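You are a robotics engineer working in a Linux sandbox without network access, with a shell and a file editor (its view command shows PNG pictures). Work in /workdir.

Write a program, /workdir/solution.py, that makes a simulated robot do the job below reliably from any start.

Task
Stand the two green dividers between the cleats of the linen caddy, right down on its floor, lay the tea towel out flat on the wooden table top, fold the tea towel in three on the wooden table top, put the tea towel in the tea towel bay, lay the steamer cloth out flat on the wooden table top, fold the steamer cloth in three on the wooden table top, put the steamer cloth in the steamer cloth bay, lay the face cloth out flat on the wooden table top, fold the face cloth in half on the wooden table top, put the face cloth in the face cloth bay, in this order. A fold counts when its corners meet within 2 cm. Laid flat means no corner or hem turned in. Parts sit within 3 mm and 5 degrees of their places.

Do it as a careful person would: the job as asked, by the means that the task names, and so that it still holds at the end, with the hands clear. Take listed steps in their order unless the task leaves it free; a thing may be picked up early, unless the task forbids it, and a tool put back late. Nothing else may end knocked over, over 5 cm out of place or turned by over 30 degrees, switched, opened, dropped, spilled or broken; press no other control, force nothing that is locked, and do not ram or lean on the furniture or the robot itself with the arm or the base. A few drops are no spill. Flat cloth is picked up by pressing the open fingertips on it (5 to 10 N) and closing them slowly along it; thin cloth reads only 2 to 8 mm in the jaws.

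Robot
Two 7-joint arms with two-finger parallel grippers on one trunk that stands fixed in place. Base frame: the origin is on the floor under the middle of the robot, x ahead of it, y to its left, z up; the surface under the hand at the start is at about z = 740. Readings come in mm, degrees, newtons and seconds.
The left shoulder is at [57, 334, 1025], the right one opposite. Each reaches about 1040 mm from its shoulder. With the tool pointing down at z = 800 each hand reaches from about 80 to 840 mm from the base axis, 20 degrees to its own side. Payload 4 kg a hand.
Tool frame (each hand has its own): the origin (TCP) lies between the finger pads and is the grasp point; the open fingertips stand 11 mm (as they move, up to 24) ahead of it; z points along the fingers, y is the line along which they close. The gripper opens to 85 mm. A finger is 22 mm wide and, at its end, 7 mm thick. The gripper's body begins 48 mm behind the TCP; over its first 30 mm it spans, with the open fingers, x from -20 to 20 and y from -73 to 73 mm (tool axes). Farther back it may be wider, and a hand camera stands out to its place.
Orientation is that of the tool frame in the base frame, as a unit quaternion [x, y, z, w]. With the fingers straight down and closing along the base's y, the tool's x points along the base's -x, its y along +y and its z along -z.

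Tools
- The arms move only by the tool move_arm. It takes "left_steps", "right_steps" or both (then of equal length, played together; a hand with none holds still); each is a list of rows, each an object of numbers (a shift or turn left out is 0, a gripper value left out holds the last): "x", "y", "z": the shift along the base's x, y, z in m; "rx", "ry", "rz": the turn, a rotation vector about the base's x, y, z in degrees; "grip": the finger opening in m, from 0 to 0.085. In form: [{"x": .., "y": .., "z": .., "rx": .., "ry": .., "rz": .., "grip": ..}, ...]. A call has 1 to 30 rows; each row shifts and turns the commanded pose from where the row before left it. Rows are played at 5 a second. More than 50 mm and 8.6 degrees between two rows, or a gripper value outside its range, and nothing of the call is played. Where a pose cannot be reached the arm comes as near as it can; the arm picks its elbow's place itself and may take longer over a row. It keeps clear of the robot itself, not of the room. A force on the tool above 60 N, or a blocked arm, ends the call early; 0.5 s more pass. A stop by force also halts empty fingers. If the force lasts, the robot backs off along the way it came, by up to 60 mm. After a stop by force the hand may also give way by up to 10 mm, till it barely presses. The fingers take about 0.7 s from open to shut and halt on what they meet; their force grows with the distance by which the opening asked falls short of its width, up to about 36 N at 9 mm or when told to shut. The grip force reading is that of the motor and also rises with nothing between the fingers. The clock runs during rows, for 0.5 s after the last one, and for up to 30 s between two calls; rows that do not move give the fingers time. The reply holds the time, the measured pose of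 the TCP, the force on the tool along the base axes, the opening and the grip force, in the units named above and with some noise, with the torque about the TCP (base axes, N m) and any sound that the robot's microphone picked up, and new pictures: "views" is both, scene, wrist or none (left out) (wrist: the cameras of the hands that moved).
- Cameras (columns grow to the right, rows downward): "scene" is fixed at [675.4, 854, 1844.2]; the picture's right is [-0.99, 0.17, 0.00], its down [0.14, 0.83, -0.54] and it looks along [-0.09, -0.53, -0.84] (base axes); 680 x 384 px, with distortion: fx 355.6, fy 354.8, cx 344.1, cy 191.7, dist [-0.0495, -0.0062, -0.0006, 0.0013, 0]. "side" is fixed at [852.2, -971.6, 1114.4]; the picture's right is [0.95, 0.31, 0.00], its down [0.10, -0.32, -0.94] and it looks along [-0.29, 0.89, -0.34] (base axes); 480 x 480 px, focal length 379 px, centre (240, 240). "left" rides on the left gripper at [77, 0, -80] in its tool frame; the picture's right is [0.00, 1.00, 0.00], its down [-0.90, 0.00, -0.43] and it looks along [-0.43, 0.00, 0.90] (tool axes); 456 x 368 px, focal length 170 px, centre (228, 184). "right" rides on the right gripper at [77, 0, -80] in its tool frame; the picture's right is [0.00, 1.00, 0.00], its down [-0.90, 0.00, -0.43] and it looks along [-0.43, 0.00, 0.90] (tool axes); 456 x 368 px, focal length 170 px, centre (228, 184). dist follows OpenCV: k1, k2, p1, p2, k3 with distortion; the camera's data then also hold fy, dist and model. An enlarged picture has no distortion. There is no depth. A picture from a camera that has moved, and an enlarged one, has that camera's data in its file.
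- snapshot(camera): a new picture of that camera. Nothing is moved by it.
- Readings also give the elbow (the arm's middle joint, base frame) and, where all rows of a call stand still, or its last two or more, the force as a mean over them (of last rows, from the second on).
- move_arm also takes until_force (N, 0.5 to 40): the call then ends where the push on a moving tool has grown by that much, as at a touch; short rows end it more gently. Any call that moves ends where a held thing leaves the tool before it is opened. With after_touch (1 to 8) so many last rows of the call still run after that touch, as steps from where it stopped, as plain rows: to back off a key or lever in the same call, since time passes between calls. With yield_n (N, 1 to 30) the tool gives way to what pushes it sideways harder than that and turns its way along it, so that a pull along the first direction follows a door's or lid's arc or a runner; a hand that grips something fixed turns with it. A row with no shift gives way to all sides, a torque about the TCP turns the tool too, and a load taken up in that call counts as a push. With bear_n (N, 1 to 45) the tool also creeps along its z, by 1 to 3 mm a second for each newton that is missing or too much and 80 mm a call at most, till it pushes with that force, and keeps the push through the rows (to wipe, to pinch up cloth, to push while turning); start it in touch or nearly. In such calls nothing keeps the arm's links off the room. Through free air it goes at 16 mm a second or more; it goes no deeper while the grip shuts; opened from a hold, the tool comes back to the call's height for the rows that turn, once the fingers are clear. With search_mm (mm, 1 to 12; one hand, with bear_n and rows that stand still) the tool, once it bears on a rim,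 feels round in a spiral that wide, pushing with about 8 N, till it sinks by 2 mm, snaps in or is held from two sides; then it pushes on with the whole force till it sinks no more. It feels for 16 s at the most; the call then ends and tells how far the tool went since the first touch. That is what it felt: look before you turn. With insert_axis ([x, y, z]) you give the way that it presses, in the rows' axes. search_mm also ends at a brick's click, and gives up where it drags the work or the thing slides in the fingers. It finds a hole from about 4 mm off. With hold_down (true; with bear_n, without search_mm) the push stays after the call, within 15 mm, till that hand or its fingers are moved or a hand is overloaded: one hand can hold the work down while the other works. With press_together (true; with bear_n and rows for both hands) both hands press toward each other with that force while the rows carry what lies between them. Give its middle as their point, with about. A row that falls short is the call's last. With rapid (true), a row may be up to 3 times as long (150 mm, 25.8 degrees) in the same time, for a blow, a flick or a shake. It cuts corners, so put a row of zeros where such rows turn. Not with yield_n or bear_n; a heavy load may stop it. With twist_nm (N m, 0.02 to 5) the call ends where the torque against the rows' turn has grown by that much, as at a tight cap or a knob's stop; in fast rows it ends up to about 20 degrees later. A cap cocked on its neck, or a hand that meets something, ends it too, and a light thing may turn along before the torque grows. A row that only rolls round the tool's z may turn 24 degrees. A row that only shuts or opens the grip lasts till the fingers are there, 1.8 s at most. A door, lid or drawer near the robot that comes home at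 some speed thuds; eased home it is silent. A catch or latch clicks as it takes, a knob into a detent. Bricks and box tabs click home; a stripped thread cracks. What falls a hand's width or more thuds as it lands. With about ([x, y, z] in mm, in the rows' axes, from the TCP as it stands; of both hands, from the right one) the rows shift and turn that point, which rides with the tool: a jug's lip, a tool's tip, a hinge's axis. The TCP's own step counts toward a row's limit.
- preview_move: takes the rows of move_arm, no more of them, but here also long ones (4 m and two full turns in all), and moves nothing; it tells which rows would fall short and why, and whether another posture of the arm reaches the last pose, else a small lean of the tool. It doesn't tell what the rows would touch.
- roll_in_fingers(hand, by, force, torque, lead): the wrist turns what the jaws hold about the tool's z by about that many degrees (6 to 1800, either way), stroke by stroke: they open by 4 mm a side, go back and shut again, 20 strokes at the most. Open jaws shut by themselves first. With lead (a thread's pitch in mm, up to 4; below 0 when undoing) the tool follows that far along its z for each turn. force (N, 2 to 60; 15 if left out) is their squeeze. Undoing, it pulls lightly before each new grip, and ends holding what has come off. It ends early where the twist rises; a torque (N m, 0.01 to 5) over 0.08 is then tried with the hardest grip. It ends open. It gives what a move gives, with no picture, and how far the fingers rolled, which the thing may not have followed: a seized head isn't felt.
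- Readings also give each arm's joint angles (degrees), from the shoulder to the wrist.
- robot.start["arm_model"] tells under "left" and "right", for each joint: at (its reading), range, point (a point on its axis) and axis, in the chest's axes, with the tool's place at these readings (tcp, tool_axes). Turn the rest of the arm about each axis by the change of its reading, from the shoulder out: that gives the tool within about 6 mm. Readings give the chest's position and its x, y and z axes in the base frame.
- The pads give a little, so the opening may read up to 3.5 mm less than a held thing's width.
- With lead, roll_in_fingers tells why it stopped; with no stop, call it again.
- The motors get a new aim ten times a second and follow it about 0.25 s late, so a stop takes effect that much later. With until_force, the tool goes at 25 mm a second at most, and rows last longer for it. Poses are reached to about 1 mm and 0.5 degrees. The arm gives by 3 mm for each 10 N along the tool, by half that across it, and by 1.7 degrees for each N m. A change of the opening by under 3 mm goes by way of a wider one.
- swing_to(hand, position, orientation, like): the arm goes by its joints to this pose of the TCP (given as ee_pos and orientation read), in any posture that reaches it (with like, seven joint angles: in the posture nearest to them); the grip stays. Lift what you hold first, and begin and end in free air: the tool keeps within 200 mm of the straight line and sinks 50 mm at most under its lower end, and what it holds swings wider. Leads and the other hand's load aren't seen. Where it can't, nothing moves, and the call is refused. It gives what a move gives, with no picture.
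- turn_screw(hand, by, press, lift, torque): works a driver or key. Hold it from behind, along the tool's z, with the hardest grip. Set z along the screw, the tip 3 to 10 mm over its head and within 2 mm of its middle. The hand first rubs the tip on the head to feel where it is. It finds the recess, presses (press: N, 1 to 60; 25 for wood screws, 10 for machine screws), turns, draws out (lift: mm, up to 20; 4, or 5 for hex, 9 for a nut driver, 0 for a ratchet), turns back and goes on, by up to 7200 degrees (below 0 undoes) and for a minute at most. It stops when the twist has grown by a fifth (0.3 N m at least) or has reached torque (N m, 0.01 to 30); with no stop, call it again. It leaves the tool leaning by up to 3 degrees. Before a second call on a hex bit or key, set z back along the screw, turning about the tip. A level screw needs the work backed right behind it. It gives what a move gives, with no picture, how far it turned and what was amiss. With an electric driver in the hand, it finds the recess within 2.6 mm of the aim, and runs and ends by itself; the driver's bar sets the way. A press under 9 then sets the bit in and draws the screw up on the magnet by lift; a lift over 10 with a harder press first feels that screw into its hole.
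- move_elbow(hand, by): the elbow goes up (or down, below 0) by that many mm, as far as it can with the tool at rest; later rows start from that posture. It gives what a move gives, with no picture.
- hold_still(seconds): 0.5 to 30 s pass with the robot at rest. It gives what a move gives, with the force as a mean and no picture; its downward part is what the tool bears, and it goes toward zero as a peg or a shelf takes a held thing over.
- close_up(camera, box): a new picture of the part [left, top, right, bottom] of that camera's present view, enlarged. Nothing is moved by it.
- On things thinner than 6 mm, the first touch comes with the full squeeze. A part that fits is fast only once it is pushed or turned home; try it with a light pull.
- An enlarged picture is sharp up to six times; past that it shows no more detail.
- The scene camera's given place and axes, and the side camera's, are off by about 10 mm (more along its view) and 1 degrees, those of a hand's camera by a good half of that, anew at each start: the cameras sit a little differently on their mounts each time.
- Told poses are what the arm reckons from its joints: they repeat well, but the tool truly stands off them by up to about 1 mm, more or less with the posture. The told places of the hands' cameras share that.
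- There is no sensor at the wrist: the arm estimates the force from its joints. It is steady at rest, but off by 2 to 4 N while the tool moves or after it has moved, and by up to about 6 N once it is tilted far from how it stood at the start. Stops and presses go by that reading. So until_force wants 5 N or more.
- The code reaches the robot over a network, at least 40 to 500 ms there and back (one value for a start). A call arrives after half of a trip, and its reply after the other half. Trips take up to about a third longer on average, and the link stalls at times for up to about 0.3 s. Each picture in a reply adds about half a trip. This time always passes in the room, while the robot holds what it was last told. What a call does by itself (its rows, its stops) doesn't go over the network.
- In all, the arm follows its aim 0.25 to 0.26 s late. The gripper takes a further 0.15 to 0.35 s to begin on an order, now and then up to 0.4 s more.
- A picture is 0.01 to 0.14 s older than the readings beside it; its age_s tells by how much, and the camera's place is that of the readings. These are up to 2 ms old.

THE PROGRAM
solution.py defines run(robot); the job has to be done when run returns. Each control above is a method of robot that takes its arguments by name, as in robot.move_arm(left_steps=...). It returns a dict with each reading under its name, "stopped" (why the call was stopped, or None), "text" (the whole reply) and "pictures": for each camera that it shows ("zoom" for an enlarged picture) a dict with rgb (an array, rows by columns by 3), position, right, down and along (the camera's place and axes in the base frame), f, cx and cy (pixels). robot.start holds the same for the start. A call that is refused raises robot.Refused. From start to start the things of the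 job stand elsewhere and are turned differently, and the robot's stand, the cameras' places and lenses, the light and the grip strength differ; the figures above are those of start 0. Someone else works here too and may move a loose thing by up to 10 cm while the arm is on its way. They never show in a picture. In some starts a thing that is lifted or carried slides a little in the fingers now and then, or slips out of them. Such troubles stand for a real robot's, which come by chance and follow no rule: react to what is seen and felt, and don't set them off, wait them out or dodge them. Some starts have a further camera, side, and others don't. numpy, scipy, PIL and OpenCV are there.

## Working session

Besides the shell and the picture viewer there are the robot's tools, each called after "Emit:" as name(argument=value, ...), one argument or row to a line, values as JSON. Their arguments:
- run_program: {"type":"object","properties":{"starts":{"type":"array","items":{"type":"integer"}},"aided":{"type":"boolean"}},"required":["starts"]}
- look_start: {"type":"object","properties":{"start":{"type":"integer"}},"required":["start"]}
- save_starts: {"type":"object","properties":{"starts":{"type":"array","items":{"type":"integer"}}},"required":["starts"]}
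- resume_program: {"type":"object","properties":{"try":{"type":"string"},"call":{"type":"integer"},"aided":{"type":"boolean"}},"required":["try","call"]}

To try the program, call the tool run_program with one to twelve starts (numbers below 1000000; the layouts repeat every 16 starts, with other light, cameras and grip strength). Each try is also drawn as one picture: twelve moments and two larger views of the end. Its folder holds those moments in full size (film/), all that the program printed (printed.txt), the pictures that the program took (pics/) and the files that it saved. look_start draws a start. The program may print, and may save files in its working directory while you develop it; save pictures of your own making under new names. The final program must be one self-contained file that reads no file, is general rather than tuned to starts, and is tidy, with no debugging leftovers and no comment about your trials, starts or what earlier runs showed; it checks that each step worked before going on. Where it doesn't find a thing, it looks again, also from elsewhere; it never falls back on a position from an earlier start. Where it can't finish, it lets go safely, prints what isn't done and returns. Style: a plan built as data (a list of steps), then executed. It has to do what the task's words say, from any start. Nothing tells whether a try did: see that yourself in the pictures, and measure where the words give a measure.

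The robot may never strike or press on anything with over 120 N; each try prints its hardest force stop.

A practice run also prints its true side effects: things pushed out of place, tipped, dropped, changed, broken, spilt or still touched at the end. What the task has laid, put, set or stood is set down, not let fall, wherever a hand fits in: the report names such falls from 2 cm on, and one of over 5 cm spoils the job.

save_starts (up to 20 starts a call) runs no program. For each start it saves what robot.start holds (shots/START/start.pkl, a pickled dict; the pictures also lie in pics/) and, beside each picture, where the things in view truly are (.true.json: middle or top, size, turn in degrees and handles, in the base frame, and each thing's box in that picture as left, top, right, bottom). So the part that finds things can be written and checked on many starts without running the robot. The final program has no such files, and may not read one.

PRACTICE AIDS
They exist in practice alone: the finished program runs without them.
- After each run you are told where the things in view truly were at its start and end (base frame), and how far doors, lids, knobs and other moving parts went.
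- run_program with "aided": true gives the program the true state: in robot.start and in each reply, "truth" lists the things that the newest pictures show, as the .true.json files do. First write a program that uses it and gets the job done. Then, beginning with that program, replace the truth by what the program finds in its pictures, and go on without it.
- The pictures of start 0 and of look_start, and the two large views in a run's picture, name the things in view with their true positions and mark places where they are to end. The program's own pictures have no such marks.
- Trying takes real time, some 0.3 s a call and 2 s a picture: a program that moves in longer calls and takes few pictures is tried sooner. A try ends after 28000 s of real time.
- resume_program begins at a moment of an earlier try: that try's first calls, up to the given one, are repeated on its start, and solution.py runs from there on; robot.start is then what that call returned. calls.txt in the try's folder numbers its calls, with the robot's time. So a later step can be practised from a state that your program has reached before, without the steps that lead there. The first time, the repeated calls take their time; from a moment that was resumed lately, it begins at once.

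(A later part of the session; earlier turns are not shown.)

Emit:
run_program(
  starts=[152,153,154,155,156,157,158,159,160,161,162,163],
  aided=false,
)

```text
start 152: the program ran to its end; ended at 867 s after 416 calls; force stops 0; side effects: none; picture: runs/051_start152/film.png
truly, at the start (base frame, mm): caddy divider middle [606.0, 52.0, 761.0], turned 1.0 degrees; caddy divider middle [589.0, -37.0, 761.0], turned -17.0 degrees; tea towel middle [465.0, 367.0, 755.0], its own corners [[434.0, 487.0, 753.0], [397.0, 436.0, 743.0], [597.0, 297.0, 741.0], [467.0, 351.0, 744.0]], 25% lying open; wooden table top top [651.0, 150.0, 740.0], turned -90.0 degrees; tea towel bay top [434.0, -260.0, 746.0], turned -90.0 degrees; steamer cloth middle [713.0, 391.0, 757.0], its own corners [[665.0, 445.0, 742.0], [687.0, 337.0, 741.0], [752.0, 311.0, 741.0], [760.0, 499.0, 741.0]], 31% lying open; steamer cloth bay top [588.0, -260.0, 746.0], turned -90.0 degrees; face cloth middle [757.0, 186.0, 759.0], its own corners [[681.0, 234.0, 745.0], [717.0, 137.0, 743.0], [886.0, 116.0, 743.0], [769.0, 284.0, 744.0]], 36% lying open; face cloth bay top [738.0, -260.0, 746.0], turned -90.0 degrees; linen caddy middle [584.0, -260.0, 762.0], turned -90.0 degrees
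truly, at the end (base frame, mm): caddy divider middle [513.0, -256.0, 767.0], turned 90.0 degrees; caddy divider middle [644.0, -255.0, 767.0], turned 90.0 degrees; tea towel middle [411.0, -255.0, 751.0], its own corners [[343.0, -142.0, 761.0], [369.0, -394.0, 747.0], [493.0, -366.0, 750.0], [469.0, -130.0, 747.0]], 34% lying open; wooden table top top [651.0, 150.0, 740.0], turned -90.0 degrees; tea towel bay top [425.0, -256.0, 746.0], turned -90.0 degrees; steamer cloth middle [578.0, -252.0, 752.0], its own corners [[613.0, -130.0, 759.0], [538.0, -128.0, 764.0], [530.0, -376.0, 761.0], [614.0, -375.0, 750.0]], 34% lying open; steamer cloth bay top [578.0, -256.0, 746.0], turned -90.0 degrees; face cloth middle [725.0, -255.0, 753.0], its own corners [[779.0, -379.0, 760.0], [783.0, -133.0, 754.0], [782.0, -130.0, 749.0], [778.0, -380.0, 749.0]], 52% lying open; face cloth bay top [728.0, -255.0, 746.0], turned -90.0 degrees; linen caddy middle [575.0, -256.0, 762.0], turned -90.0 degrees; orange t-shirt middle [657.0, -663.0, 778.0], its own corners (two of the hem, then the upper outer ends) [[641.0, -706.0, 746.0], [644.0, -640.0, 746.0], [640.0, -573.0, 746.0], [696.0, -721.0, 746.0]], the middle of its top edge [661.0, -626.0, 793.0], 18% lying open
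lay the steamer cloth out flat: the fingers missed the steamer cloth
lay the face cloth out flat: the fingers missed the face cloth

start 153: the program ran to its end; ended at 1196 s after 572 calls; force stops 0; side effects: none; picture: runs/051_start153/film.png
truly, at the start (base frame, mm): caddy divider middle [559.0, 160.0, 761.0], turned -16.0 degrees; caddy divider middle [578.0, 41.0, 761.0], turned 4.0 degrees; tea towel middle [430.0, 497.0, 758.0], its own corners [[405.0, 617.0, 760.0], [377.0, 571.0, 742.0], [530.0, 399.0, 745.0], [433.0, 499.0, 793.0]], 25% lying open; wooden table top top [651.0, 250.0, 740.0], turned -90.0 degrees; tea towel bay top [434.0, -160.0, 746.0], turned -90.0 degrees; steamer cloth middle [719.0, 465.0, 755.0], its own corners [[681.0, 523.0, 742.0], [717.0, 411.0, 741.0], [740.0, 363.0, 741.0], [762.0, 576.0, 741.0]], 32% lying open; steamer cloth bay top [588.0, -160.0, 746.0], turned -90.0 degrees; face cloth middle [773.0, 246.0, 759.0], its own corners [[694.0, 297.0, 743.0], [725.0, 207.0, 743.0], [896.0, 167.0, 743.0], [783.0, 345.0, 744.0]], 38% lying open; face cloth bay top [738.0, -160.0, 746.0], turned -90.0 degrees; orange t-shirt middle [455.0, -544.0, 777.0], its own corners (two of the hem, then the upper outer ends) [[385.0, -546.0, 747.0], [446.0, -547.0, 746.0], [485.0, -641.0, 746.0], [398.0, -466.0, 751.0]], the middle of its top edge [540.0, -543.0, 748.0], 19% lying open; washing basket middle [553.0, -555.0, 777.0], turned -90.0 degrees; orange t-shirt middle [657.0, -563.0, 778.0], its own corners (two of the hem, then the upper outer ends) [[641.0, -606.0, 746.0], [644.0, -540.0, 746.0], [640.0, -473.0, 746.0], [696.0, -621.0, 746.0]], the middle of its top edge [661.0, -526.0, 793.0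], 18% lying open
truly, at the end (base frame, mm): caddy divider middle [517.0, -156.0, 767.0], turned 90.0 degrees; caddy divider middle [647.0, -157.0, 767.0], turned 90.0 degrees; tea towel middle [426.0, -155.0, 751.0], its own corners [[366.0, -24.0, 749.0], [364.0, -280.0, 750.0], [477.0, -289.0, 753.0], [494.0, -40.0, 767.0]], 33% lying open; wooden table top top [651.0, 250.0, 740.0], turned -90.0 degrees; tea towel bay top [428.0, -157.0, 746.0], turned -90.0 degrees; steamer cloth middle [586.0, -155.0, 749.0], its own corners [[554.0, -22.0, 749.0], [538.0, -277.0, 747.0], [632.0, -277.0, 754.0], [610.0, -28.0, 757.0]], 36% lying open; steamer cloth bay top [582.0, -157.0, 746.0], turned -90.0 degrees; face cloth middle [727.0, -159.0, 753.0], its own corners [[788.0, -36.0, 759.0], [786.0, -38.0, 752.0], [777.0, -286.0, 749.0], [781.0, -283.0, 757.0]], 51% lying open; face cloth bay top [732.0, -157.0, 746.0], turned -90.0 degrees; linen caddy middle [578.0, -157.0, 762.0], turned -90.0 degrees; orange t-shirt middle [657.0, -563.0, 778.0], its own corners (two of the hem, then the upper outer ends) [[641.0, -606.0, 746.0], [644.0, -540.0, 746.0], [640.0, -473.0, 746.0], [696.0, -621.0, 746.0]], the middle of its top edge [661.0, -526.0, 793.0], 18% lying open
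truly, parts that move: hob four zone key slides from 0 (shut) to 2 (open) mm: -0 at the start, -0 to -0 on the way, -0 at the end; hob three zone key slides from 0 (shut) to 2 (open) mm: -0 at the start, -0 to -0 on the way, -0 at the end; hob two zone key slides from 0 (shut) to 2 (open) mm: -0 at the start, -0 to -0 on the way, -0 at the end
lay the tea towel out flat: the fingers missed the tea towel
put the tea towel in its bay: the tea towel does not lie folded in its bay
lay the face cloth out flat: the fingers missed the face cloth

start 154: the program ran to its end; ended at 2303 s after 1370 calls; force stops 0; side effects: none; picture: runs/051_start154/film.png
truly, at the start (base frame, mm): caddy divider middle [467.0, 26.0, 761.0], turned 18.0 degrees; caddy divider middle [410.0, -64.0, 761.0], turned -6.0 degrees; tea towel middle [318.0, 371.0, 755.0], its own corners [[253.0, 483.0, 766.0], [230.0, 434.0, 744.0], [435.0, 281.0, 741.0], [345.0, 349.0, 761.0]], 27% lying open; wooden table top top [551.0, 150.0, 740.0], turned -90.0 degrees; tea towel bay top [335.0, -260.0, 746.0], turned -90.0 degrees; steamer cloth middle [620.0, 392.0, 762.0], its own corners [[565.0, 442.0, 742.0], [615.0, 334.0, 741.0], [595.0, 339.0, 757.0], [650.0, 480.0, 741.0]], 21% lying open; steamer cloth bay top [488.0, -260.0, 746.0], turned -90.0 degrees; face cloth middle [649.0, 131.0, 758.0], its own corners [[563.0, 165.0, 743.0], [611.0, 76.0, 745.0], [784.0, 76.0, 743.0], [652.0, 231.0, 744.0]], 38% lying open; face cloth bay top [638.0, -260.0, 746.0], turned -90.0 degrees; linen caddy middle [485.0, -260.0, 762.0], turned -90.0 degrees
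truly, at the end (base frame, mm): caddy divider middle [418.0, -260.0, 767.0], turned 90.0 degrees; caddy divider middle [548.0, -261.0, 767.0], turned 90.0 degrees; tea towel middle [609.0, 157.0, 742.0], its own corners [[750.0, 333.0, 747.0], [507.0, 351.0, 750.0], [468.0, -28.0, 741.0], [719.0, -38.0, 743.0]], 96% lying open; wooden table top top [551.0, 150.0, 740.0], turned -90.0 degrees; tea towel bay top [329.0, -260.0, 746.0], turned -90.0 degrees; steamer cloth middle [628.0, 397.0, 757.0], its own corners [[551.0, 441.0, 741.0], [634.0, 342.0, 741.0], [634.0, 331.0, 741.0], [650.0, 480.0, 741.0]], 25% lying open; steamer cloth bay top [482.0, -260.0, 746.0], turned -90.0 degrees; face cloth middle [511.0, 619.0, 758.0], its own corners [[563.0, 604.0, 743.0], [575.0, 632.0, 747.0], [426.0, 714.0, 743.0], [429.0, 531.0, 744.0]], 37% lying open; face cloth bay top [632.0, -260.0, 746.0], turned -90.0 degrees; linen caddy middle [479.0, -260.0, 762.0], turned -90.0 degrees; orange t-shirt middle [355.0, -644.0, 777.0], its own corners (two of the hem, then the upper outer ends) [[285.0, -646.0, 747.0], [346.0, -647.0, 746.0], [385.0, -741.0, 746.0], [298.0, -565.0, 751.0]], the middle of its top edge [441.0, -643.0, 748.0], 19% lying open; washing basket middle [453.0, -655.0, 777.0], turned -90.0 degrees; orange t-shirt middle [557.0, -663.0, 778.0], its own corners (two of the hem, then the upper outer ends) [[541.0, -706.0, 746.0], [544.0, -640.0, 746.0], [540.0, -573.0, 746.0], [596.0, -721.0, 746.0]], the middle of its top edge [561.0, -626.0, 793.0], 18% lying open
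he arm did not get there: out of reach
lay the tea towel out flat: the arm did not get there: out of reach
lay the tea towel out flat: the arm did not get there: out of reach
lay the tea towel out flat: the arm did not get there: out of reach
lay the tea towel out flat: the arm did not get there: out of reach
lay the tea towel out flat: the cloth could not be carried: it slipped or was out of reach
lay the tea towel out flat: the cloth could not be carried: it slipped or was out of reach
lay the tea towel out flat: the arm did not get there: out of reach
lay the tea towel out flat: the arm did not get there: out of reach
lay the tea towel out flat: the arm did not get there: out of reach
lay the tea towel out flat: the cloth could not be carried: it slipped or was out of reach
lay the tea towel out flat: the fingers missed the tea towel
lay the tea towel out flat: the cloth could not be carried: it slipped or was out of reach
lay the tea towel out flat: the arm did not get there: out of reach
lay the tea towel out flat: the arm did not get there: out of reach
lay the tea towel out flat: the arm did not get there: out of reach
lay the tea towel out flat: the fingers missed the tea towel
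lay the tea towel out flat: the fingers missed the tea towel
put the tea towel in its bay: the arm did not get there: out of reach
put the tea towel in its bay: the arm did not get there: out of reach
put the tea towel in its bay: the tea towel no longer lies folded within reach
lay the tea towel out flat: the arm did not get there: out of reach
lay the tea towel out flat: the arm did not get there: out of reach
lay the tea towel out flat: the arm did not get there: out of reach
lay the tea towel out flat: the arm did not get there: out of reach
lay the tea towel out flat: the arm did not get there: out of reach
lay the tea towel out flat: the arm did not get there: out of reach
lay the tea towel out flat: the fingers missed the tea towel
lay the tea towel out flat: the arm did not get there: out of reach
lay the tea towel out flat: the fingers missed the tea towel
lay the tea towel out flat: the tea towel would not lie flat
not done: lay the tea towel out flat
not done: fold the tea towel in three
not done: put the tea towel in its bay
not done: lay the steamer cloth out flat
not done: fold the steamer cloth in three
not done: put the steamer cloth in its bay
not done: lay the face cloth out flat
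not done: fold the face cloth in half
not done: put the face cloth in its bay

start 155: the program ran to its end; ended at 1175 s after 693 calls; force stops 0; side effects: linen face is still touched; picture: runs/051_start155/film.png
truly, at the start (base frame, mm): caddy divider middle [557.0, 190.0, 761.0], turned 170.0 degrees; caddy divider middle [445.0, 60.0, 761.0], turned -4.0 degrees; tea towel middle [313.0, 431.0, 757.0], its own corners [[309.0, 552.0, 759.0], [256.0, 518.0, 743.0], [401.0, 314.0, 741.0], [330.0, 435.0, 781.0]], 24% lying open; wooden table top top [551.0, 250.0, 740.0], turned -90.0 degrees; tea towel bay top [334.0, -160.0, 746.0], turned -90.0 degrees; steamer cloth middle [615.0, 507.0, 759.0], its own corners [[549.0, 548.0, 741.0], [629.0, 462.0, 741.0], [576.0, 481.0, 763.0], [584.0, 613.0, 741.0]], 25% lying open; steamer cloth bay top [488.0, -160.0, 746.0], turned -90.0 degrees; face cloth middle [657.0, 286.0, 759.0], its own corners [[581.0, 334.0, 745.0], [617.0, 237.0, 743.0], [786.0, 216.0, 743.0], [669.0, 384.0, 744.0]], 36% lying open; face cloth bay top [638.0, -160.0, 746.0], turned -90.0 degrees; linen caddy middle [484.0, -160.0, 762.0], turned -90.0 degrees
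truly, at the end (base frame, mm): caddy divider middle [419.0, -159.0, 767.0], turned -90.0 degrees; caddy divider middle [549.0, -159.0, 767.0], turned 90.0 degrees; tea towel middle [312.0, -153.0, 750.0], its own corners [[248.0, -45.0, 747.0], [273.0, -292.0, 747.0], [379.0, -273.0, 753.0], [366.0, -30.0, 762.0]], 33% lying open; wooden table top top [551.0, 250.0, 740.0], turned -90.0 degrees; tea towel bay top [330.0, -160.0, 746.0], turned -90.0 degrees; steamer cloth middle [493.0, -157.0, 751.0], its own corners [[528.0, -25.0, 768.0], [527.0, -270.0, 747.0], [453.0, -288.0, 757.0], [457.0, -37.0, 750.0]], 34% lying open; steamer cloth bay top [483.0, -159.0, 746.0], turned -90.0 degrees; face cloth middle [459.0, -147.0, 843.0], its own corners [[419.0, -192.0, 856.0], [407.0, -170.0, 853.0], [503.0, -87.0, 752.0], [517.0, -96.0, 758.0]], 21% lying open; face cloth bay top [633.0, -159.0, 746.0], turned -90.0 degrees; linen caddy middle [480.0, -159.0, 762.0], turned -90.0 degrees; orange t-shirt middle [355.0, -544.0, 777.0], its own corners (two of the hem, then the upper outer ends) [[285.0, -546.0, 747.0], [346.0, -547.0, 746.0], [385.0, -641.0, 746.0], [298.0, -466.0, 751.0]], the middle of its top edge [440.0, -543.0, 748.0], 19% lying open; washing basket middle [453.0, -555.0, 777.0], turned -90.0 degrees; orange t-shirt middle [557.0, -563.0, 778.0], its own corners (two of the hem, then the upper outer ends) [[541.0, -606.0, 746.0], [544.0, -540.0, 746.0], [540.0, -473.0, 746.0], [596.0, -621.0, 746.0]], the middle of its top edge [561.0, -526.0, 793.0], 18% lying open
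lay the steamer cloth out flat: the fingers missed the steamer cloth
lay the steamer cloth out flat: the fingers missed the steamer cloth
lay the face cloth out flat: the fingers missed the face cloth
fold the face cloth in half: the face cloth is not to be found on the table
fold the face cloth in half: the face cloth is not to be found on the table
fold the face cloth in half: the face cloth is not to be found on the table
fold the face cloth in half: the face cloth is not to be found on the table
fold the face cloth in half: the face cloth is not to be found on the table
fold the face cloth in half: the face cloth is not to be found on the table
fold the face cloth in half: the face cloth is not to be found on the table
fold the face cloth in half: the face cloth is not to be found on the table
fold the face cloth in half: the face cloth is not to be found on the table
fold the face cloth in half: the face cloth is not to be found on the table
not done: fold the face cloth in half
not done: put the face cloth in its bay

start 156: the program ran to its end; ended at 1146 s after 557 calls; force stops 0; side effects: none; picture: runs/051_start156/film.png
truly, at the start (base frame, mm): caddy divider middle [500.0, 235.0, 761.0], turned -41.0 degrees; caddy divider middle [514.0, 47.0, 761.0], turned 6.0 degrees; tea towel middle [434.0, 511.0, 754.0], its own corners [[380.0, 633.0, 752.0], [349.0, 571.0, 744.0], [565.0, 404.0, 746.0], [565.0, 483.0, 741.0]], 29% lying open; wooden table top top [651.0, 250.0, 740.0], turned -90.0 degrees; tea towel bay top [434.0, -160.0, 746.0], turned -90.0 degrees; steamer cloth middle [704.0, 533.0, 754.0], its own corners [[633.0, 580.0, 741.0], [685.0, 458.0, 742.0], [772.0, 465.0, 741.0], [691.0, 650.0, 741.0]], 36%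 lying open; steamer cloth bay top [588.0, -160.0, 746.0], turned -90.0 degrees; face cloth middle [792.0, 263.0, 758.0], its own corners [[708.0, 308.0, 743.0], [746.0, 214.0, 743.0], [930.0, 203.0, 743.0], [810.0, 356.0, 743.0]], 37% lying open; face cloth bay top [738.0, -160.0, 746.0], turned -90.0 degrees; linen caddy middle [584.0, -160.0, 762.0], turned -90.0 degrees
truly, at the end (base frame, mm): caddy divider middle [516.0, -156.0, 767.0], turned -89.0 degrees; caddy divider middle [646.0, -155.0, 767.0], turned 91.0 degrees; tea towel middle [416.0, -184.0, 758.0], its own corners [[388.0, -307.0, 748.0], [357.0, -118.0, 747.0], [475.0, -35.0, 751.0], [494.0, -271.0, 769.0]], 32% lying open; wooden table top top [651.0, 250.0, 740.0], turned -90.0 degrees; tea towel bay top [427.0, -157.0, 746.0], turned -89.0 degrees; steamer cloth middle [584.0, -153.0, 751.0], its own corners [[542.0, -279.0, 749.0], [622.0, -266.0, 758.0], [622.0, -34.0, 760.0], [542.0, -27.0, 750.0]], 34% lying open; steamer cloth bay top [581.0, -156.0, 746.0], turned -89.0 degrees; face cloth middle [725.0, -157.0, 753.0], its own corners [[775.0, -285.0, 749.0], [777.0, -279.0, 756.0], [787.0, -33.0, 754.0], [786.0, -37.0, 749.0]], 52% lying open; face cloth bay top [731.0, -154.0, 746.0], turned -89.0 degrees; linen caddy middle [577.0, -156.0, 762.0], turned -89.0 degrees
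truly, parts that move: hob four zone key slides from 0 (shut) to 2 (open) mm: -0 at the start, -0 to -0 on the way, -0 at the end
lay the tea towel out flat: the fingers missed the tea towel
lay the tea towel out flat: the fingers missed the tea towel
put the tea towel in its bay: the tea towel does not lie folded in its bay
lay the steamer cloth out flat: the fingers missed the steamer cloth

start 157: the program ran to its end; ended at 758 s after 380 calls; force stops 0; side effects: none; picture: runs/051_start157/film.png
truly, at the start (base frame, mm): caddy divider middle [454.0, 80.0, 761.0], turned 8.0 degrees; caddy divider middle [485.0, -13.0, 761.0], turned -6.0 degrees; tea towel middle [366.0, 446.0, 756.0], its own corners [[348.0, 567.0, 756.0], [299.0, 521.0, 741.0], [483.0, 382.0, 742.0], [366.0, 420.0, 769.0]], 23% lying open; wooden table top top [601.0, 200.0, 740.0], turned -90.0 degrees; tea towel bay top [384.0, -210.0, 746.0], turned -90.0 degrees; steamer cloth middle [637.0, 481.0, 758.0], its own corners [[610.0, 534.0, 741.0], [598.0, 427.0, 741.0], [681.0, 400.0, 741.0], [688.0, 586.0, 741.0]], 30% lying open; steamer cloth bay top [538.0, -210.0, 746.0], turned -90.0 degrees; face cloth middle [680.0, 220.0, 759.0], its own corners [[611.0, 290.0, 743.0], [625.0, 191.0, 743.0], [776.0, 112.0, 743.0], [718.0, 311.0, 744.0]], 37% lying open; face cloth bay top [688.0, -210.0, 746.0], turned -90.0 degrees; linen caddy middle [534.0, -210.0, 762.0], turned -90.0 degrees
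truly, at the end (base frame, mm): caddy divider middle [464.0, -210.0, 767.0], turned 90.0 degrees; caddy divider middle [594.0, -209.0, 767.0], turned 90.0 degrees; tea towel middle [380.0, -212.0, 750.0], its own corners [[321.0, -84.0, 750.0], [319.0, -341.0, 749.0], [437.0, -339.0, 760.0], [443.0, -93.0, 763.0]], 33% lying open; wooden table top top [601.0, 200.0, 740.0], turned -90.0 degrees; tea towel bay top [375.0, -210.0, 746.0], turned -90.0 degrees; steamer cloth middle [527.0, -211.0, 750.0], its own corners [[494.0, -83.0, 760.0], [484.0, -334.0, 770.0], [563.0, -340.0, 747.0], [562.0, -86.0, 748.0]], 33% lying open; steamer cloth bay top [529.0, -210.0, 746.0], turned -90.0 degrees; face cloth middle [678.0, -212.0, 752.0], its own corners [[720.0, -342.0, 758.0], [743.0, -96.0, 755.0], [741.0, -90.0, 749.0], [725.0, -336.0, 752.0]], 52% lying open; face cloth bay top [679.0, -209.0, 746.0], turned -90.0 degrees; linen caddy middle [525.0, -210.0, 762.0], turned -90.0 degrees; orange t-shirt middle [607.0, -613.0, 778.0], its own corners (two of the hem, then the upper outer ends) [[591.0, -656.0, 746.0], [594.0, -590.0, 746.0], [590.0, -523.0, 746.0], [646.0, -671.0, 746.0]], the middle of its top edge [611.0, -576.0, 793.0], 18% lying open
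lay the face cloth out flat: the fingers missed the face cloth

start 158: the program ran to its end; ended at 911 s after 520 calls; force stops 0; side effects: none; picture: runs/051_start158/film.png
truly, at the start (base frame, mm): caddy divider middle [515.0, -4.0, 761.0], turned -176.0 degrees; caddy divider middle [586.0, -50.0, 761.0], turned 0.0 degrees; tea towel middle [423.0, 342.0, 756.0], its own corners [[369.0, 454.0, 755.0], [334.0, 393.0, 742.0], [563.0, 266.0, 742.0], [434.0, 321.0, 775.0]], 24% lying open; wooden table top top [651.0, 150.0, 740.0], turned -90.0 degrees; tea towel bay top [434.0, -260.0, 746.0], turned -90.0 degrees; steamer cloth middle [668.0, 436.0, 753.0], its own corners [[638.0, 492.0, 741.0], [665.0, 386.0, 741.0], [679.0, 342.0, 741.0], [723.0, 536.0, 741.0]], 28% lying open; steamer cloth bay top [588.0, -260.0, 746.0], turned -90.0 degrees; face cloth middle [781.0, 214.0, 759.0], its own corners [[692.0, 258.0, 743.0], [736.0, 168.0, 744.0], [908.0, 144.0, 743.0], [787.0, 315.0, 744.0]], 38% lying open; face cloth bay top [738.0, -260.0, 746.0], turned -90.0 degrees; linen caddy middle [584.0, -260.0, 762.0], turned -90.0 degrees
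truly, at the end (base frame, mm): caddy divider middle [516.0, -259.0, 767.0], turned -90.0 degrees; caddy divider middle [646.0, -259.0, 767.0], turned 90.0 degrees; tea towel middle [409.0, -258.0, 751.0], its own corners [[346.0, -142.0, 761.0], [370.0, -394.0, 753.0], [472.0, -377.0, 758.0], [465.0, -135.0, 753.0]], 33% lying open; wooden table top top [651.0, 150.0, 740.0], turned -90.0 degrees; tea towel bay top [428.0, -260.0, 746.0], turned -90.0 degrees; steamer cloth middle [597.0, -258.0, 750.0], its own corners [[608.0, -125.0, 749.0], [551.0, -135.0, 760.0], [554.0, -379.0, 748.0], [639.0, -357.0, 769.0]], 33% lying open; steamer cloth bay top [581.0, -259.0, 746.0], turned -90.0 degrees; face cloth middle [730.0, -259.0, 753.0], its own corners [[784.0, -133.0, 755.0], [783.0, -135.0, 749.0], [788.0, -384.0, 749.0], [790.0, -378.0, 755.0]], 52% lying open; face cloth bay top [731.0, -259.0, 746.0], turned -90.0 degrees; linen caddy middle [578.0, -259.0, 762.0], turned -90.0 degrees; orange t-shirt middle [657.0, -663.0, 778.0], its own corners (two of the hem, then the upper outer ends) [[641.0, -706.0, 746.0], [644.0, -640.0, 746.0], [640.0, -573.0, 746.0], [696.0, -721.0, 746.0]], the middle of its top edge [661.0, -626.0, 793.0], 18% lying open
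truly, parts that move: hob four zone key slides from 0 (shut) to 2 (open) mm: -0 at the start, -0 to -0 on the way, -0 at the end; hob three zone key slides from 0 (shut) to 2 (open) mm: -0 at the start, -0 to -0 on the way, -0 at the end; hob two zone key slides from 0 (shut) to 2 (open) mm: -0 at the start, -0 to -0 on the way, -0 at the end
lay the tea towel out flat: the fingers missed the face cloth
lay the tea towel out flat: the fingers missed the tea towel
lay the tea towel out flat: the fingers missed the tea towel
lay the steamer cloth out flat: the fingers missed the steamer cloth
lay the steamer cloth out flat: the fingers missed the steamer cloth
lay the face cloth out flat: the fingers missed the face cloth

start 159: the program ran to its end; ended at 1588 s after 827 calls; force stops 0; side effects: none; picture: runs/051_start159/film.png
truly, at the start (base frame, mm): caddy divider middle [436.0, 73.0, 761.0], turned -10.0 degrees; caddy divider middle [492.0, -73.0, 761.0], turned -1.0 degrees; tea towel middle [362.0, 328.0, 757.0], its own corners [[328.0, 446.0, 755.0], [295.0, 399.0, 743.0], [491.0, 223.0, 741.0], [373.0, 329.0, 770.0]], 27% lying open; wooden table top top [601.0, 150.0, 740.0], turned -90.0 degrees; tea towel bay top [384.0, -260.0, 746.0], turned -90.0 degrees; steamer cloth middle [633.0, 397.0, 759.0], its own corners [[542.0, 402.0, 761.0], [622.0, 352.0, 741.0], [646.0, 341.0, 760.0], [654.0, 508.0, 741.0]], 27% lying open; steamer cloth bay top [538.0, -260.0, 746.0], turned -90.0 degrees; face cloth middle [731.0, 175.0, 757.0], its own corners [[670.0, 249.0, 743.0], [695.0, 127.0, 743.0], [823.0, 72.0, 743.0], [778.0, 263.0, 744.0]], 35% lying open; face cloth bay top [688.0, -260.0, 746.0], turned -90.0 degrees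; linen caddy middle [534.0, -260.0, 762.0], turned -90.0 degrees
truly, at the end (base frame, mm): caddy divider middle [467.0, -259.0, 767.0], turned 90.0 degrees; caddy divider middle [597.0, -259.0, 767.0], turned 90.0 degrees; tea towel middle [391.0, -264.0, 751.0], its own corners [[321.0, -143.0, 768.0], [335.0, -389.0, 766.0], [461.0, -389.0, 748.0], [444.0, -135.0, 747.0]], 34% lying open; wooden table top top [601.0, 150.0, 740.0], turned -90.0 degrees; tea towel bay top [378.0, -260.0, 746.0], turned -90.0 degrees; steamer cloth middle [531.0, -253.0, 750.0], its own corners [[488.0, -370.0, 747.0], [501.0, -131.0, 766.0], [580.0, -130.0, 756.0], [566.0, -381.0, 750.0]], 35% lying open; steamer cloth bay top [532.0, -260.0, 746.0], turned -90.0 degrees; face cloth middle [681.0, -259.0, 753.0], its own corners [[735.0, -389.0, 751.0], [738.0, -378.0, 749.0], [733.0, -131.0, 755.0], [740.0, -147.0, 761.0]], 52% lying open; face cloth bay top [682.0, -259.0, 746.0], turned -90.0 degrees; linen caddy middle [528.0, -260.0, 762.0], turned -90.0 degrees; orange t-shirt middle [607.0, -663.0, 778.0], its own corners (two of the hem, then the upper outer ends) [[591.0, -706.0, 746.0], [594.0, -640.0, 746.0], [590.0, -573.0, 746.0], [646.0, -721.0, 746.0]], the middle of its top edge [611.0, -626.0, 793.0], 18% lying open
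lay the tea towel out flat: the fingers missed the tea towel
lay the steamer cloth out flat: the steamer cloth has been moved
lay the steamer cloth out flat: the fingers missed the steamer cloth
lay the steamer cloth out flat: the fingers missed the steamer cloth
put the steamer cloth in its bay: the steamer cloth does not lie folded in its bay
lay the steamer cloth out flat: the fingers missed the steamer cloth
lay the face cloth out flat: the fingers missed the face cloth
lay the face cloth out flat: the fingers missed the face cloth
lay the face cloth out flat: the fingers missed the face cloth
fold the face cloth in half: the corners of the face cloth do not meet

start 160: the program ran to its end; ended at 1005 s after 499 calls; force stops 0; side effects: none; picture: runs/051_start160/film.png
truly, at the start (base frame, mm): caddy divider middle [584.0, 6.0, 761.0], turned 3.0 degrees; caddy divider middle [542.0, -59.0, 761.0], turned -1.0 degrees; tea towel middle [402.0, 385.0, 756.0], its own corners [[360.0, 509.0, 759.0], [326.0, 453.0, 741.0], [536.0, 284.0, 741.0], [403.0, 390.0, 768.0]], 26% lying open; wooden table top top [651.0, 150.0, 740.0], turned -90.0 degrees; tea towel bay top [434.0, -260.0, 746.0], turned -90.0 degrees; steamer cloth middle [671.0, 411.0, 756.0], its own corners [[641.0, 472.0, 743.0], [671.0, 373.0, 741.0], [701.0, 314.0, 741.0], [711.0, 525.0, 741.0]], 32% lying open; steamer cloth bay top [588.0, -260.0, 746.0], turned -90.0 degrees; face cloth middle [764.0, 107.0, 757.0], its own corners [[705.0, 182.0, 743.0], [727.0, 60.0, 743.0], [847.0, 4.0, 743.0], [809.0, 192.0, 744.0]], 34% lying open; face cloth bay top [738.0, -260.0, 746.0], turned -90.0 degrees; linen caddy middle [584.0, -260.0, 762.0], turned -90.0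 degrees
truly, at the end (base frame, mm): caddy divider middle [514.0, -256.0, 767.0], turned 90.0 degrees; caddy divider middle [644.0, -256.0, 767.0], turned 90.0 degrees; tea towel middle [419.0, -258.0, 750.0], its own corners [[482.0, -126.0, 754.0], [488.0, -364.0, 758.0], [355.0, -383.0, 755.0], [364.0, -130.0, 747.0]], 35% lying open; wooden table top top [651.0, 150.0, 740.0], turned -90.0 degrees; tea towel bay top [425.0, -257.0, 746.0], turned -90.0 degrees; steamer cloth middle [578.0, -260.0, 749.0], its own corners [[616.0, -136.0, 747.0], [548.0, -131.0, 758.0], [522.0, -375.0, 757.0], [607.0, -388.0, 749.0]], 34% lying open; steamer cloth bay top [579.0, -257.0, 746.0], turned -90.0 degrees; face cloth middle [725.0, -255.0, 753.0], its own corners [[775.0, -385.0, 754.0], [775.0, -378.0, 749.0], [785.0, -131.0, 749.0], [788.0, -138.0, 758.0]], 51% lying open; face cloth bay top [729.0, -256.0, 746.0], turned -90.0 degrees; linen caddy middle [575.0, -257.0, 762.0], turned -90.0 degrees; orange t-shirt middle [657.0, -663.0, 778.0], its own corners (two of the hem, then the upper outer ends) [[641.0, -706.0, 746.0], [644.0, -640.0, 746.0], [640.0, -573.0, 746.0], [696.0, -721.0, 746.0]], the middle of its top edge [661.0, -626.0, 793.0], 18% lying open
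lay the tea towel out flat: the fingers missed the tea towel
lay the steamer cloth out flat: the fingers missed the steamer cloth
lay the face cloth out flat: the fingers missed the face cloth
lay the face cloth out flat: the fingers missed the face cloth

start 161: the program ran to its end; ended at 1153 s after 526 calls; force stops 0; side effects: none; picture: runs/051_start161/film.png
truly, at the start (base frame, mm): caddy divider middle [426.0, 251.0, 761.0], turned -7.0 degrees; caddy divider middle [562.0, 132.0, 761.0], turned 7.0 degrees; tea towel middle [367.0, 515.0, 755.0], its own corners [[320.0, 645.0, 767.0], [302.0, 588.0, 742.0], [484.0, 471.0, 741.0], [397.0, 474.0, 757.0]], 25% lying open; wooden table top top [601.0, 300.0, 740.0], turned -90.0 degrees; tea towel bay top [384.0, -110.0, 746.0], turned -90.0 degrees; steamer cloth middle [616.0, 584.0, 759.0], its own corners [[567.0, 629.0, 741.0], [621.0, 532.0, 741.0], [577.0, 552.0, 796.0], [621.0, 700.0, 741.0]], 25% lying open; steamer cloth bay top [538.0, -110.0, 746.0], turned -90.0 degrees; face cloth middle [761.0, 302.0, 759.0], its own corners [[675.0, 337.0, 743.0], [718.0, 263.0, 744.0], [882.0, 239.0, 743.0], [752.0, 400.0, 745.0]], 37% lying open; face cloth bay top [688.0, -110.0, 746.0], turned -90.0 degrees; orange t-shirt middle [607.0, -513.0, 778.0], its own corners (two of the hem, then the upper outer ends) [[591.0, -556.0, 746.0], [594.0, -490.0, 746.0], [590.0, -423.0, 746.0], [646.0, -571.0, 746.0]], the middle of its top edge [611.0, -476.0, 793.0], 18% lying open; washing basket middle [503.0, -505.0, 777.0], turned -90.0 degrees; orange t-shirt middle [405.0, -494.0, 777.0], its own corners (two of the hem, then the upper outer ends) [[335.0, -496.0, 747.0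], [396.0, -497.0, 746.0], [435.0, -591.0, 746.0], [348.0, -416.0, 751.0]], the middle of its top edge [490.0, -493.0, 748.0], 19% lying open; linen caddy middle [534.0, -110.0, 762.0], turned -90.0 degrees
truly, at the end (base frame, mm): caddy divider middle [466.0, -108.0, 767.0], turned 90.0 degrees; caddy divider middle [596.0, -108.0, 767.0], turned 90.0 degrees; tea towel middle [357.0, -104.0, 751.0], its own corners [[296.0, 14.0, 760.0], [307.0, -240.0, 749.0], [435.0, -219.0, 766.0], [424.0, 17.0, 756.0]], 34% lying open; wooden table top top [601.0, 300.0, 740.0], turned -90.0 degrees; tea towel bay top [377.0, -108.0, 746.0], turned -90.0 degrees; steamer cloth middle [532.0, -101.0, 749.0], its own corners [[580.0, 23.0, 747.0], [565.0, -220.0, 747.0], [492.0, -227.0, 748.0], [491.0, 22.0, 747.0]], 37% lying open; steamer cloth bay top [531.0, -109.0, 746.0], turned -90.0 degrees; face cloth middle [671.0, -110.0, 753.0], its own corners [[729.0, 12.0, 760.0], [727.0, 12.0, 753.0], [723.0, -236.0, 749.0], [727.0, -232.0, 757.0]], 49% lying open; face cloth bay top [681.0, -109.0, 746.0], turned -90.0 degrees; linen caddy middle [527.0, -109.0, 762.0], turned -90.0 degrees; orange t-shirt middle [607.0, -513.0, 778.0], its own corners (two of the hem, then the upper outer ends) [[591.0, -556.0, 746.0], [594.0, -490.0, 746.0], [590.0, -423.0, 746.0], [646.0, -571.0, 746.0]], the middle of its top edge [611.0, -476.0, 793.0], 18% lying open
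lay the steamer cloth out flat: the fingers missed the steamer cloth
lay the face cloth out flat: the fingers missed the face cloth
lay the face cloth out flat: the fingers missed the face cloth

start 162: the program ran to its end; ended at 1601 s after 911 calls; force stops 0; side effects: none; picture: runs/051_start162/film.png
truly, at the start (base frame, mm): caddy divider middle [420.0, 173.0, 761.0], turned 34.0 degrees; caddy divider middle [408.0, 49.0, 761.0], turned 4.0 degrees; tea towel middle [320.0, 447.0, 756.0], its own corners [[240.0, 563.0, 764.0], [222.0, 504.0, 741.0], [462.0, 391.0, 741.0], [444.0, 418.0, 741.0]], 27% lying open; wooden table top top [551.0, 250.0, 740.0], turned -90.0 degrees; tea towel bay top [335.0, -160.0, 746.0], turned -90.0 degrees; steamer cloth middle [621.0, 489.0, 755.0], its own corners [[607.0, 542.0, 741.0], [587.0, 441.0, 748.0], [626.0, 411.0, 748.0], [686.0, 595.0, 741.0]], 32% lying open; steamer cloth bay top [488.0, -160.0, 746.0], turned -90.0 degrees; face cloth middle [654.0, 217.0, 760.0], its own corners [[579.0, 281.0, 743.0], [602.0, 180.0, 743.0], [777.0, 137.0, 743.0], [698.0, 306.0, 744.0]], 34% lying open; face cloth bay top [638.0, -160.0, 746.0], turned -90.0 degrees; linen caddy middle [485.0, -160.0, 762.0], turned -90.0 degrees
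truly, at the end (base frame, mm): caddy divider middle [416.0, -157.0, 767.0], turned 90.0 degrees; caddy divider middle [547.0, -158.0, 767.0], turned 90.0 degrees; tea towel middle [316.0, -163.0, 750.0], its own corners [[383.0, -37.0, 749.0], [373.0, -284.0, 767.0], [247.0, -283.0, 752.0], [265.0, -31.0, 753.0]], 33% lying open; wooden table top top [551.0, 250.0, 740.0], turned -90.0 degrees; tea towel bay top [328.0, -158.0, 746.0], turned -90.0 degrees; steamer cloth middle [473.0, -158.0, 749.0], its own corners [[434.0, -27.0, 752.0], [432.0, -274.0, 758.0], [513.0, -283.0, 750.0], [527.0, -37.0, 749.0]], 37% lying open; steamer cloth bay top [482.0, -158.0, 746.0], turned -90.0 degrees; face cloth middle [620.0, -158.0, 753.0], its own corners [[677.0, -34.0, 759.0], [677.0, -34.0, 749.0], [674.0, -283.0, 749.0], [678.0, -278.0, 752.0]], 51% lying open; face cloth bay top [632.0, -157.0, 746.0], turned -90.0 degrees; linen caddy middle [478.0, -158.0, 762.0], turned -90.0 degrees; orange t-shirt middle [557.0, -563.0, 778.0], its own corners (two of the hem, then the upper outer ends) [[541.0, -606.0, 746.0], [544.0, -540.0, 746.0], [540.0, -473.0, 746.0], [596.0, -621.0, 746.0]], the middle of its top edge [561.0, -526.0, 793.0], 18% lying open
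lay the tea towel out flat: the fingers missed the tea towel
lay the tea towel out flat: the fingers missed the tea towel
lay the tea towel out flat: the fingers missed the tea towel
lay the steamer cloth out flat: the fingers missed the steamer cloth
lay the face cloth out flat: the fingers missed the face cloth
lay the face cloth out flat: the fingers missed the face cloth

start 163: the program ran to its end; ended at 916 s after 519 calls; force stops 0; side effects: none; picture: runs/051_start163/film.png
truly, at the start (base frame, mm): caddy divider middle [476.0, 71.0, 761.0], turned 150.0 degrees; caddy divider middle [514.0, -41.0, 761.0], turned 2.0 degrees; tea towel middle [416.0, 406.0, 758.0], its own corners [[346.0, 520.0, 757.0], [331.0, 460.0, 741.0], [543.0, 317.0, 741.0], [433.0, 394.0, 783.0]], 24% lying open; wooden table top top [651.0, 150.0, 740.0], turned -90.0 degrees; tea towel bay top [434.0, -260.0, 746.0], turned -90.0 degrees; steamer cloth middle [718.0, 440.0, 759.0], its own corners [[654.0, 491.0, 741.0], [718.0, 381.0, 741.0], [682.0, 395.0, 765.0], [717.0, 545.0, 741.0]], 25% lying open; steamer cloth bay top [588.0, -260.0, 746.0], turned -90.0 degrees; face cloth middle [783.0, 155.0, 759.0], its own corners [[708.0, 220.0, 743.0], [729.0, 123.0, 743.0], [881.0, 50.0, 743.0], [809.0, 252.0, 744.0]], 38% lying open; face cloth bay top [738.0, -260.0, 746.0], turned -90.0 degrees; linen caddy middle [584.0, -260.0, 762.0], turned -90.0 degrees
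truly, at the end (base frame, mm): caddy divider middle [511.0, -258.0, 767.0], turned 91.0 degrees; caddy divider middle [642.0, -257.0, 767.0], turned 91.0 degrees; tea towel middle [409.0, -252.0, 750.0], its own corners [[339.0, -134.0, 749.0], [372.0, -387.0, 749.0], [470.0, -378.0, 763.0], [469.0, -134.0, 753.0]], 33% lying open; wooden table top top [651.0, 150.0, 740.0], turned -90.0 degrees; tea towel bay top [423.0, -260.0, 746.0], turned -89.0 degrees; steamer cloth middle [569.0, -254.0, 749.0], its own corners [[607.0, -128.0, 747.0], [598.0, -373.0, 747.0], [531.0, -380.0, 758.0], [541.0, -146.0, 769.0]], 34% lying open; steamer cloth bay top [576.0, -258.0, 746.0], turned -89.0 degrees; face cloth middle [715.0, -255.0, 753.0], its own corners [[764.0, -126.0, 758.0], [771.0, -133.0, 753.0], [774.0, -380.0, 749.0], [778.0, -372.0, 755.0]], 53% lying open; face cloth bay top [726.0, -256.0, 746.0], turned -89.0 degrees; linen caddy middle [573.0, -258.0, 762.0], turned -89.0 degrees; orange t-shirt middle [657.0, -663.0, 778.0], its own corners (two of the hem, then the upper outer ends) [[641.0, -706.0, 746.0], [644.0, -640.0, 746.0], [640.0, -573.0, 746.0], [696.0, -721.0, 746.0]], the middle of its top edge [661.0, -626.0, 793.0], 18% lying open
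truly, parts that move: hob four zone key slides from 0 (shut) to 2 (open) mm: -0 at the start, -0 to -0 on the way, -0 at the end; hob three zone key slides from 0 (shut) to 2 (open) mm: -0 at the start, -0 to -0 on the way, -0 at the end; hob two zone key slides from 0 (shut) to 2 (open) mm: -0 at the start, -0 to -0 on the way, -0 at the end
lay the tea towel out flat: the fingers missed the tea towel
lay the face cloth out flat: the fingers missed the face cloth
lay the face cloth out flat: the fingers missed the face cloth
```

```bash
cd /workdir; cp solution.py /tmp/sol_051.py; cp -r dev /tmp/dev_051; head -40 runs/051_start154/printed.txt; ls runs/051_start154; head -5 runs/051_start154/calls.txt | cut -c1-300
```

```text
lay the tea towel out flat: the fingers missed the face cloth
lay the tea towel out flat: the arm did not get there: out of reach
lay the tea towel out flat: the arm did not get there: out of reach
lay the tea towel out flat: the cloth could not be carried: it slipped or was out of reach
lay the tea towel out flat: the arm did not get there: out of reach
lay the tea towel out flat: the arm did not get there: out of reach
lay the tea towel out flat: the arm did not get there: out of reach
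lay the tea towel out flat: the arm did not get there: out of reach
put the tea towel in its bay: the arm did not get there: out of reach
put the tea towel in its bay: the arm did not get there: out of reach
put the tea towel in its bay: the tea towel no longer lies folded within reach
lay the tea towel out flat: the arm did not get there: out of reach
lay the tea towel out flat: the arm did not get there: out of reach
lay the tea towel out flat: the arm did not get there: out of reach
lay the tea towel out flat: the arm did not get there: out of reach
lay the tea towel out flat: the arm did not get there: out of reach
lay the tea towel out flat: the arm did not get there: out of reach
lay the tea towel out flat: the fingers missed the tea towel
lay the tea towel out flat: the arm did not get there: out of reach
put the tea towel in its bay: the arm did not get there: out of reach
put the tea towel in its bay: the arm did not get there: out of reach
put the tea towel in its bay: the tea towel no longer lies folded within reach
lay the tea towel out flat: the arm did not get there: out of reach
lay the tea towel out flat: the arm did not get there: out of reach
lay the tea towel out flat: the arm did not get there: out of reach
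lay the tea towel out flat: the arm did not get there: out of reach
lay the tea towel out flat: the arm did not get there: out of reach
lay the tea towel out flat: the arm did not get there: out of reach
lay the tea towel out flat: the arm did not get there: out of reach
lay the tea towel out flat: the arm did not get there: out of reach
lay the tea towel out flat: the arm did not get there: out of reach
lay the tea towel out flat: the arm did not get there: out of reach
lay the tea towel out flat: the cloth could not be carried: it slipped or was out of reach
lay the tea towel out flat: the cloth could not be carried: it slipped or was out of reach
lay the tea towel out flat: the arm did not get there: out of reach
lay the tea towel out flat: the arm did not get there: out of reach
lay the tea towel out flat: the arm did not get there: out of reach
lay the tea towel out flat: the cloth could not be carried: it slipped or was out of reach
lay the tea towel out flat: the fingers missed the tea towel
lay the tea towel out flat: the cloth could not be carried: it slipped or was out of reach
calls.txt
film
film.png
pics
printed.txt
solution.py
1 9.4 s swing_to
2 17.8 s swing_to
3 17.9 s snapshot
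4 17.9 s snapshot
5 21.2 s move_arm
```

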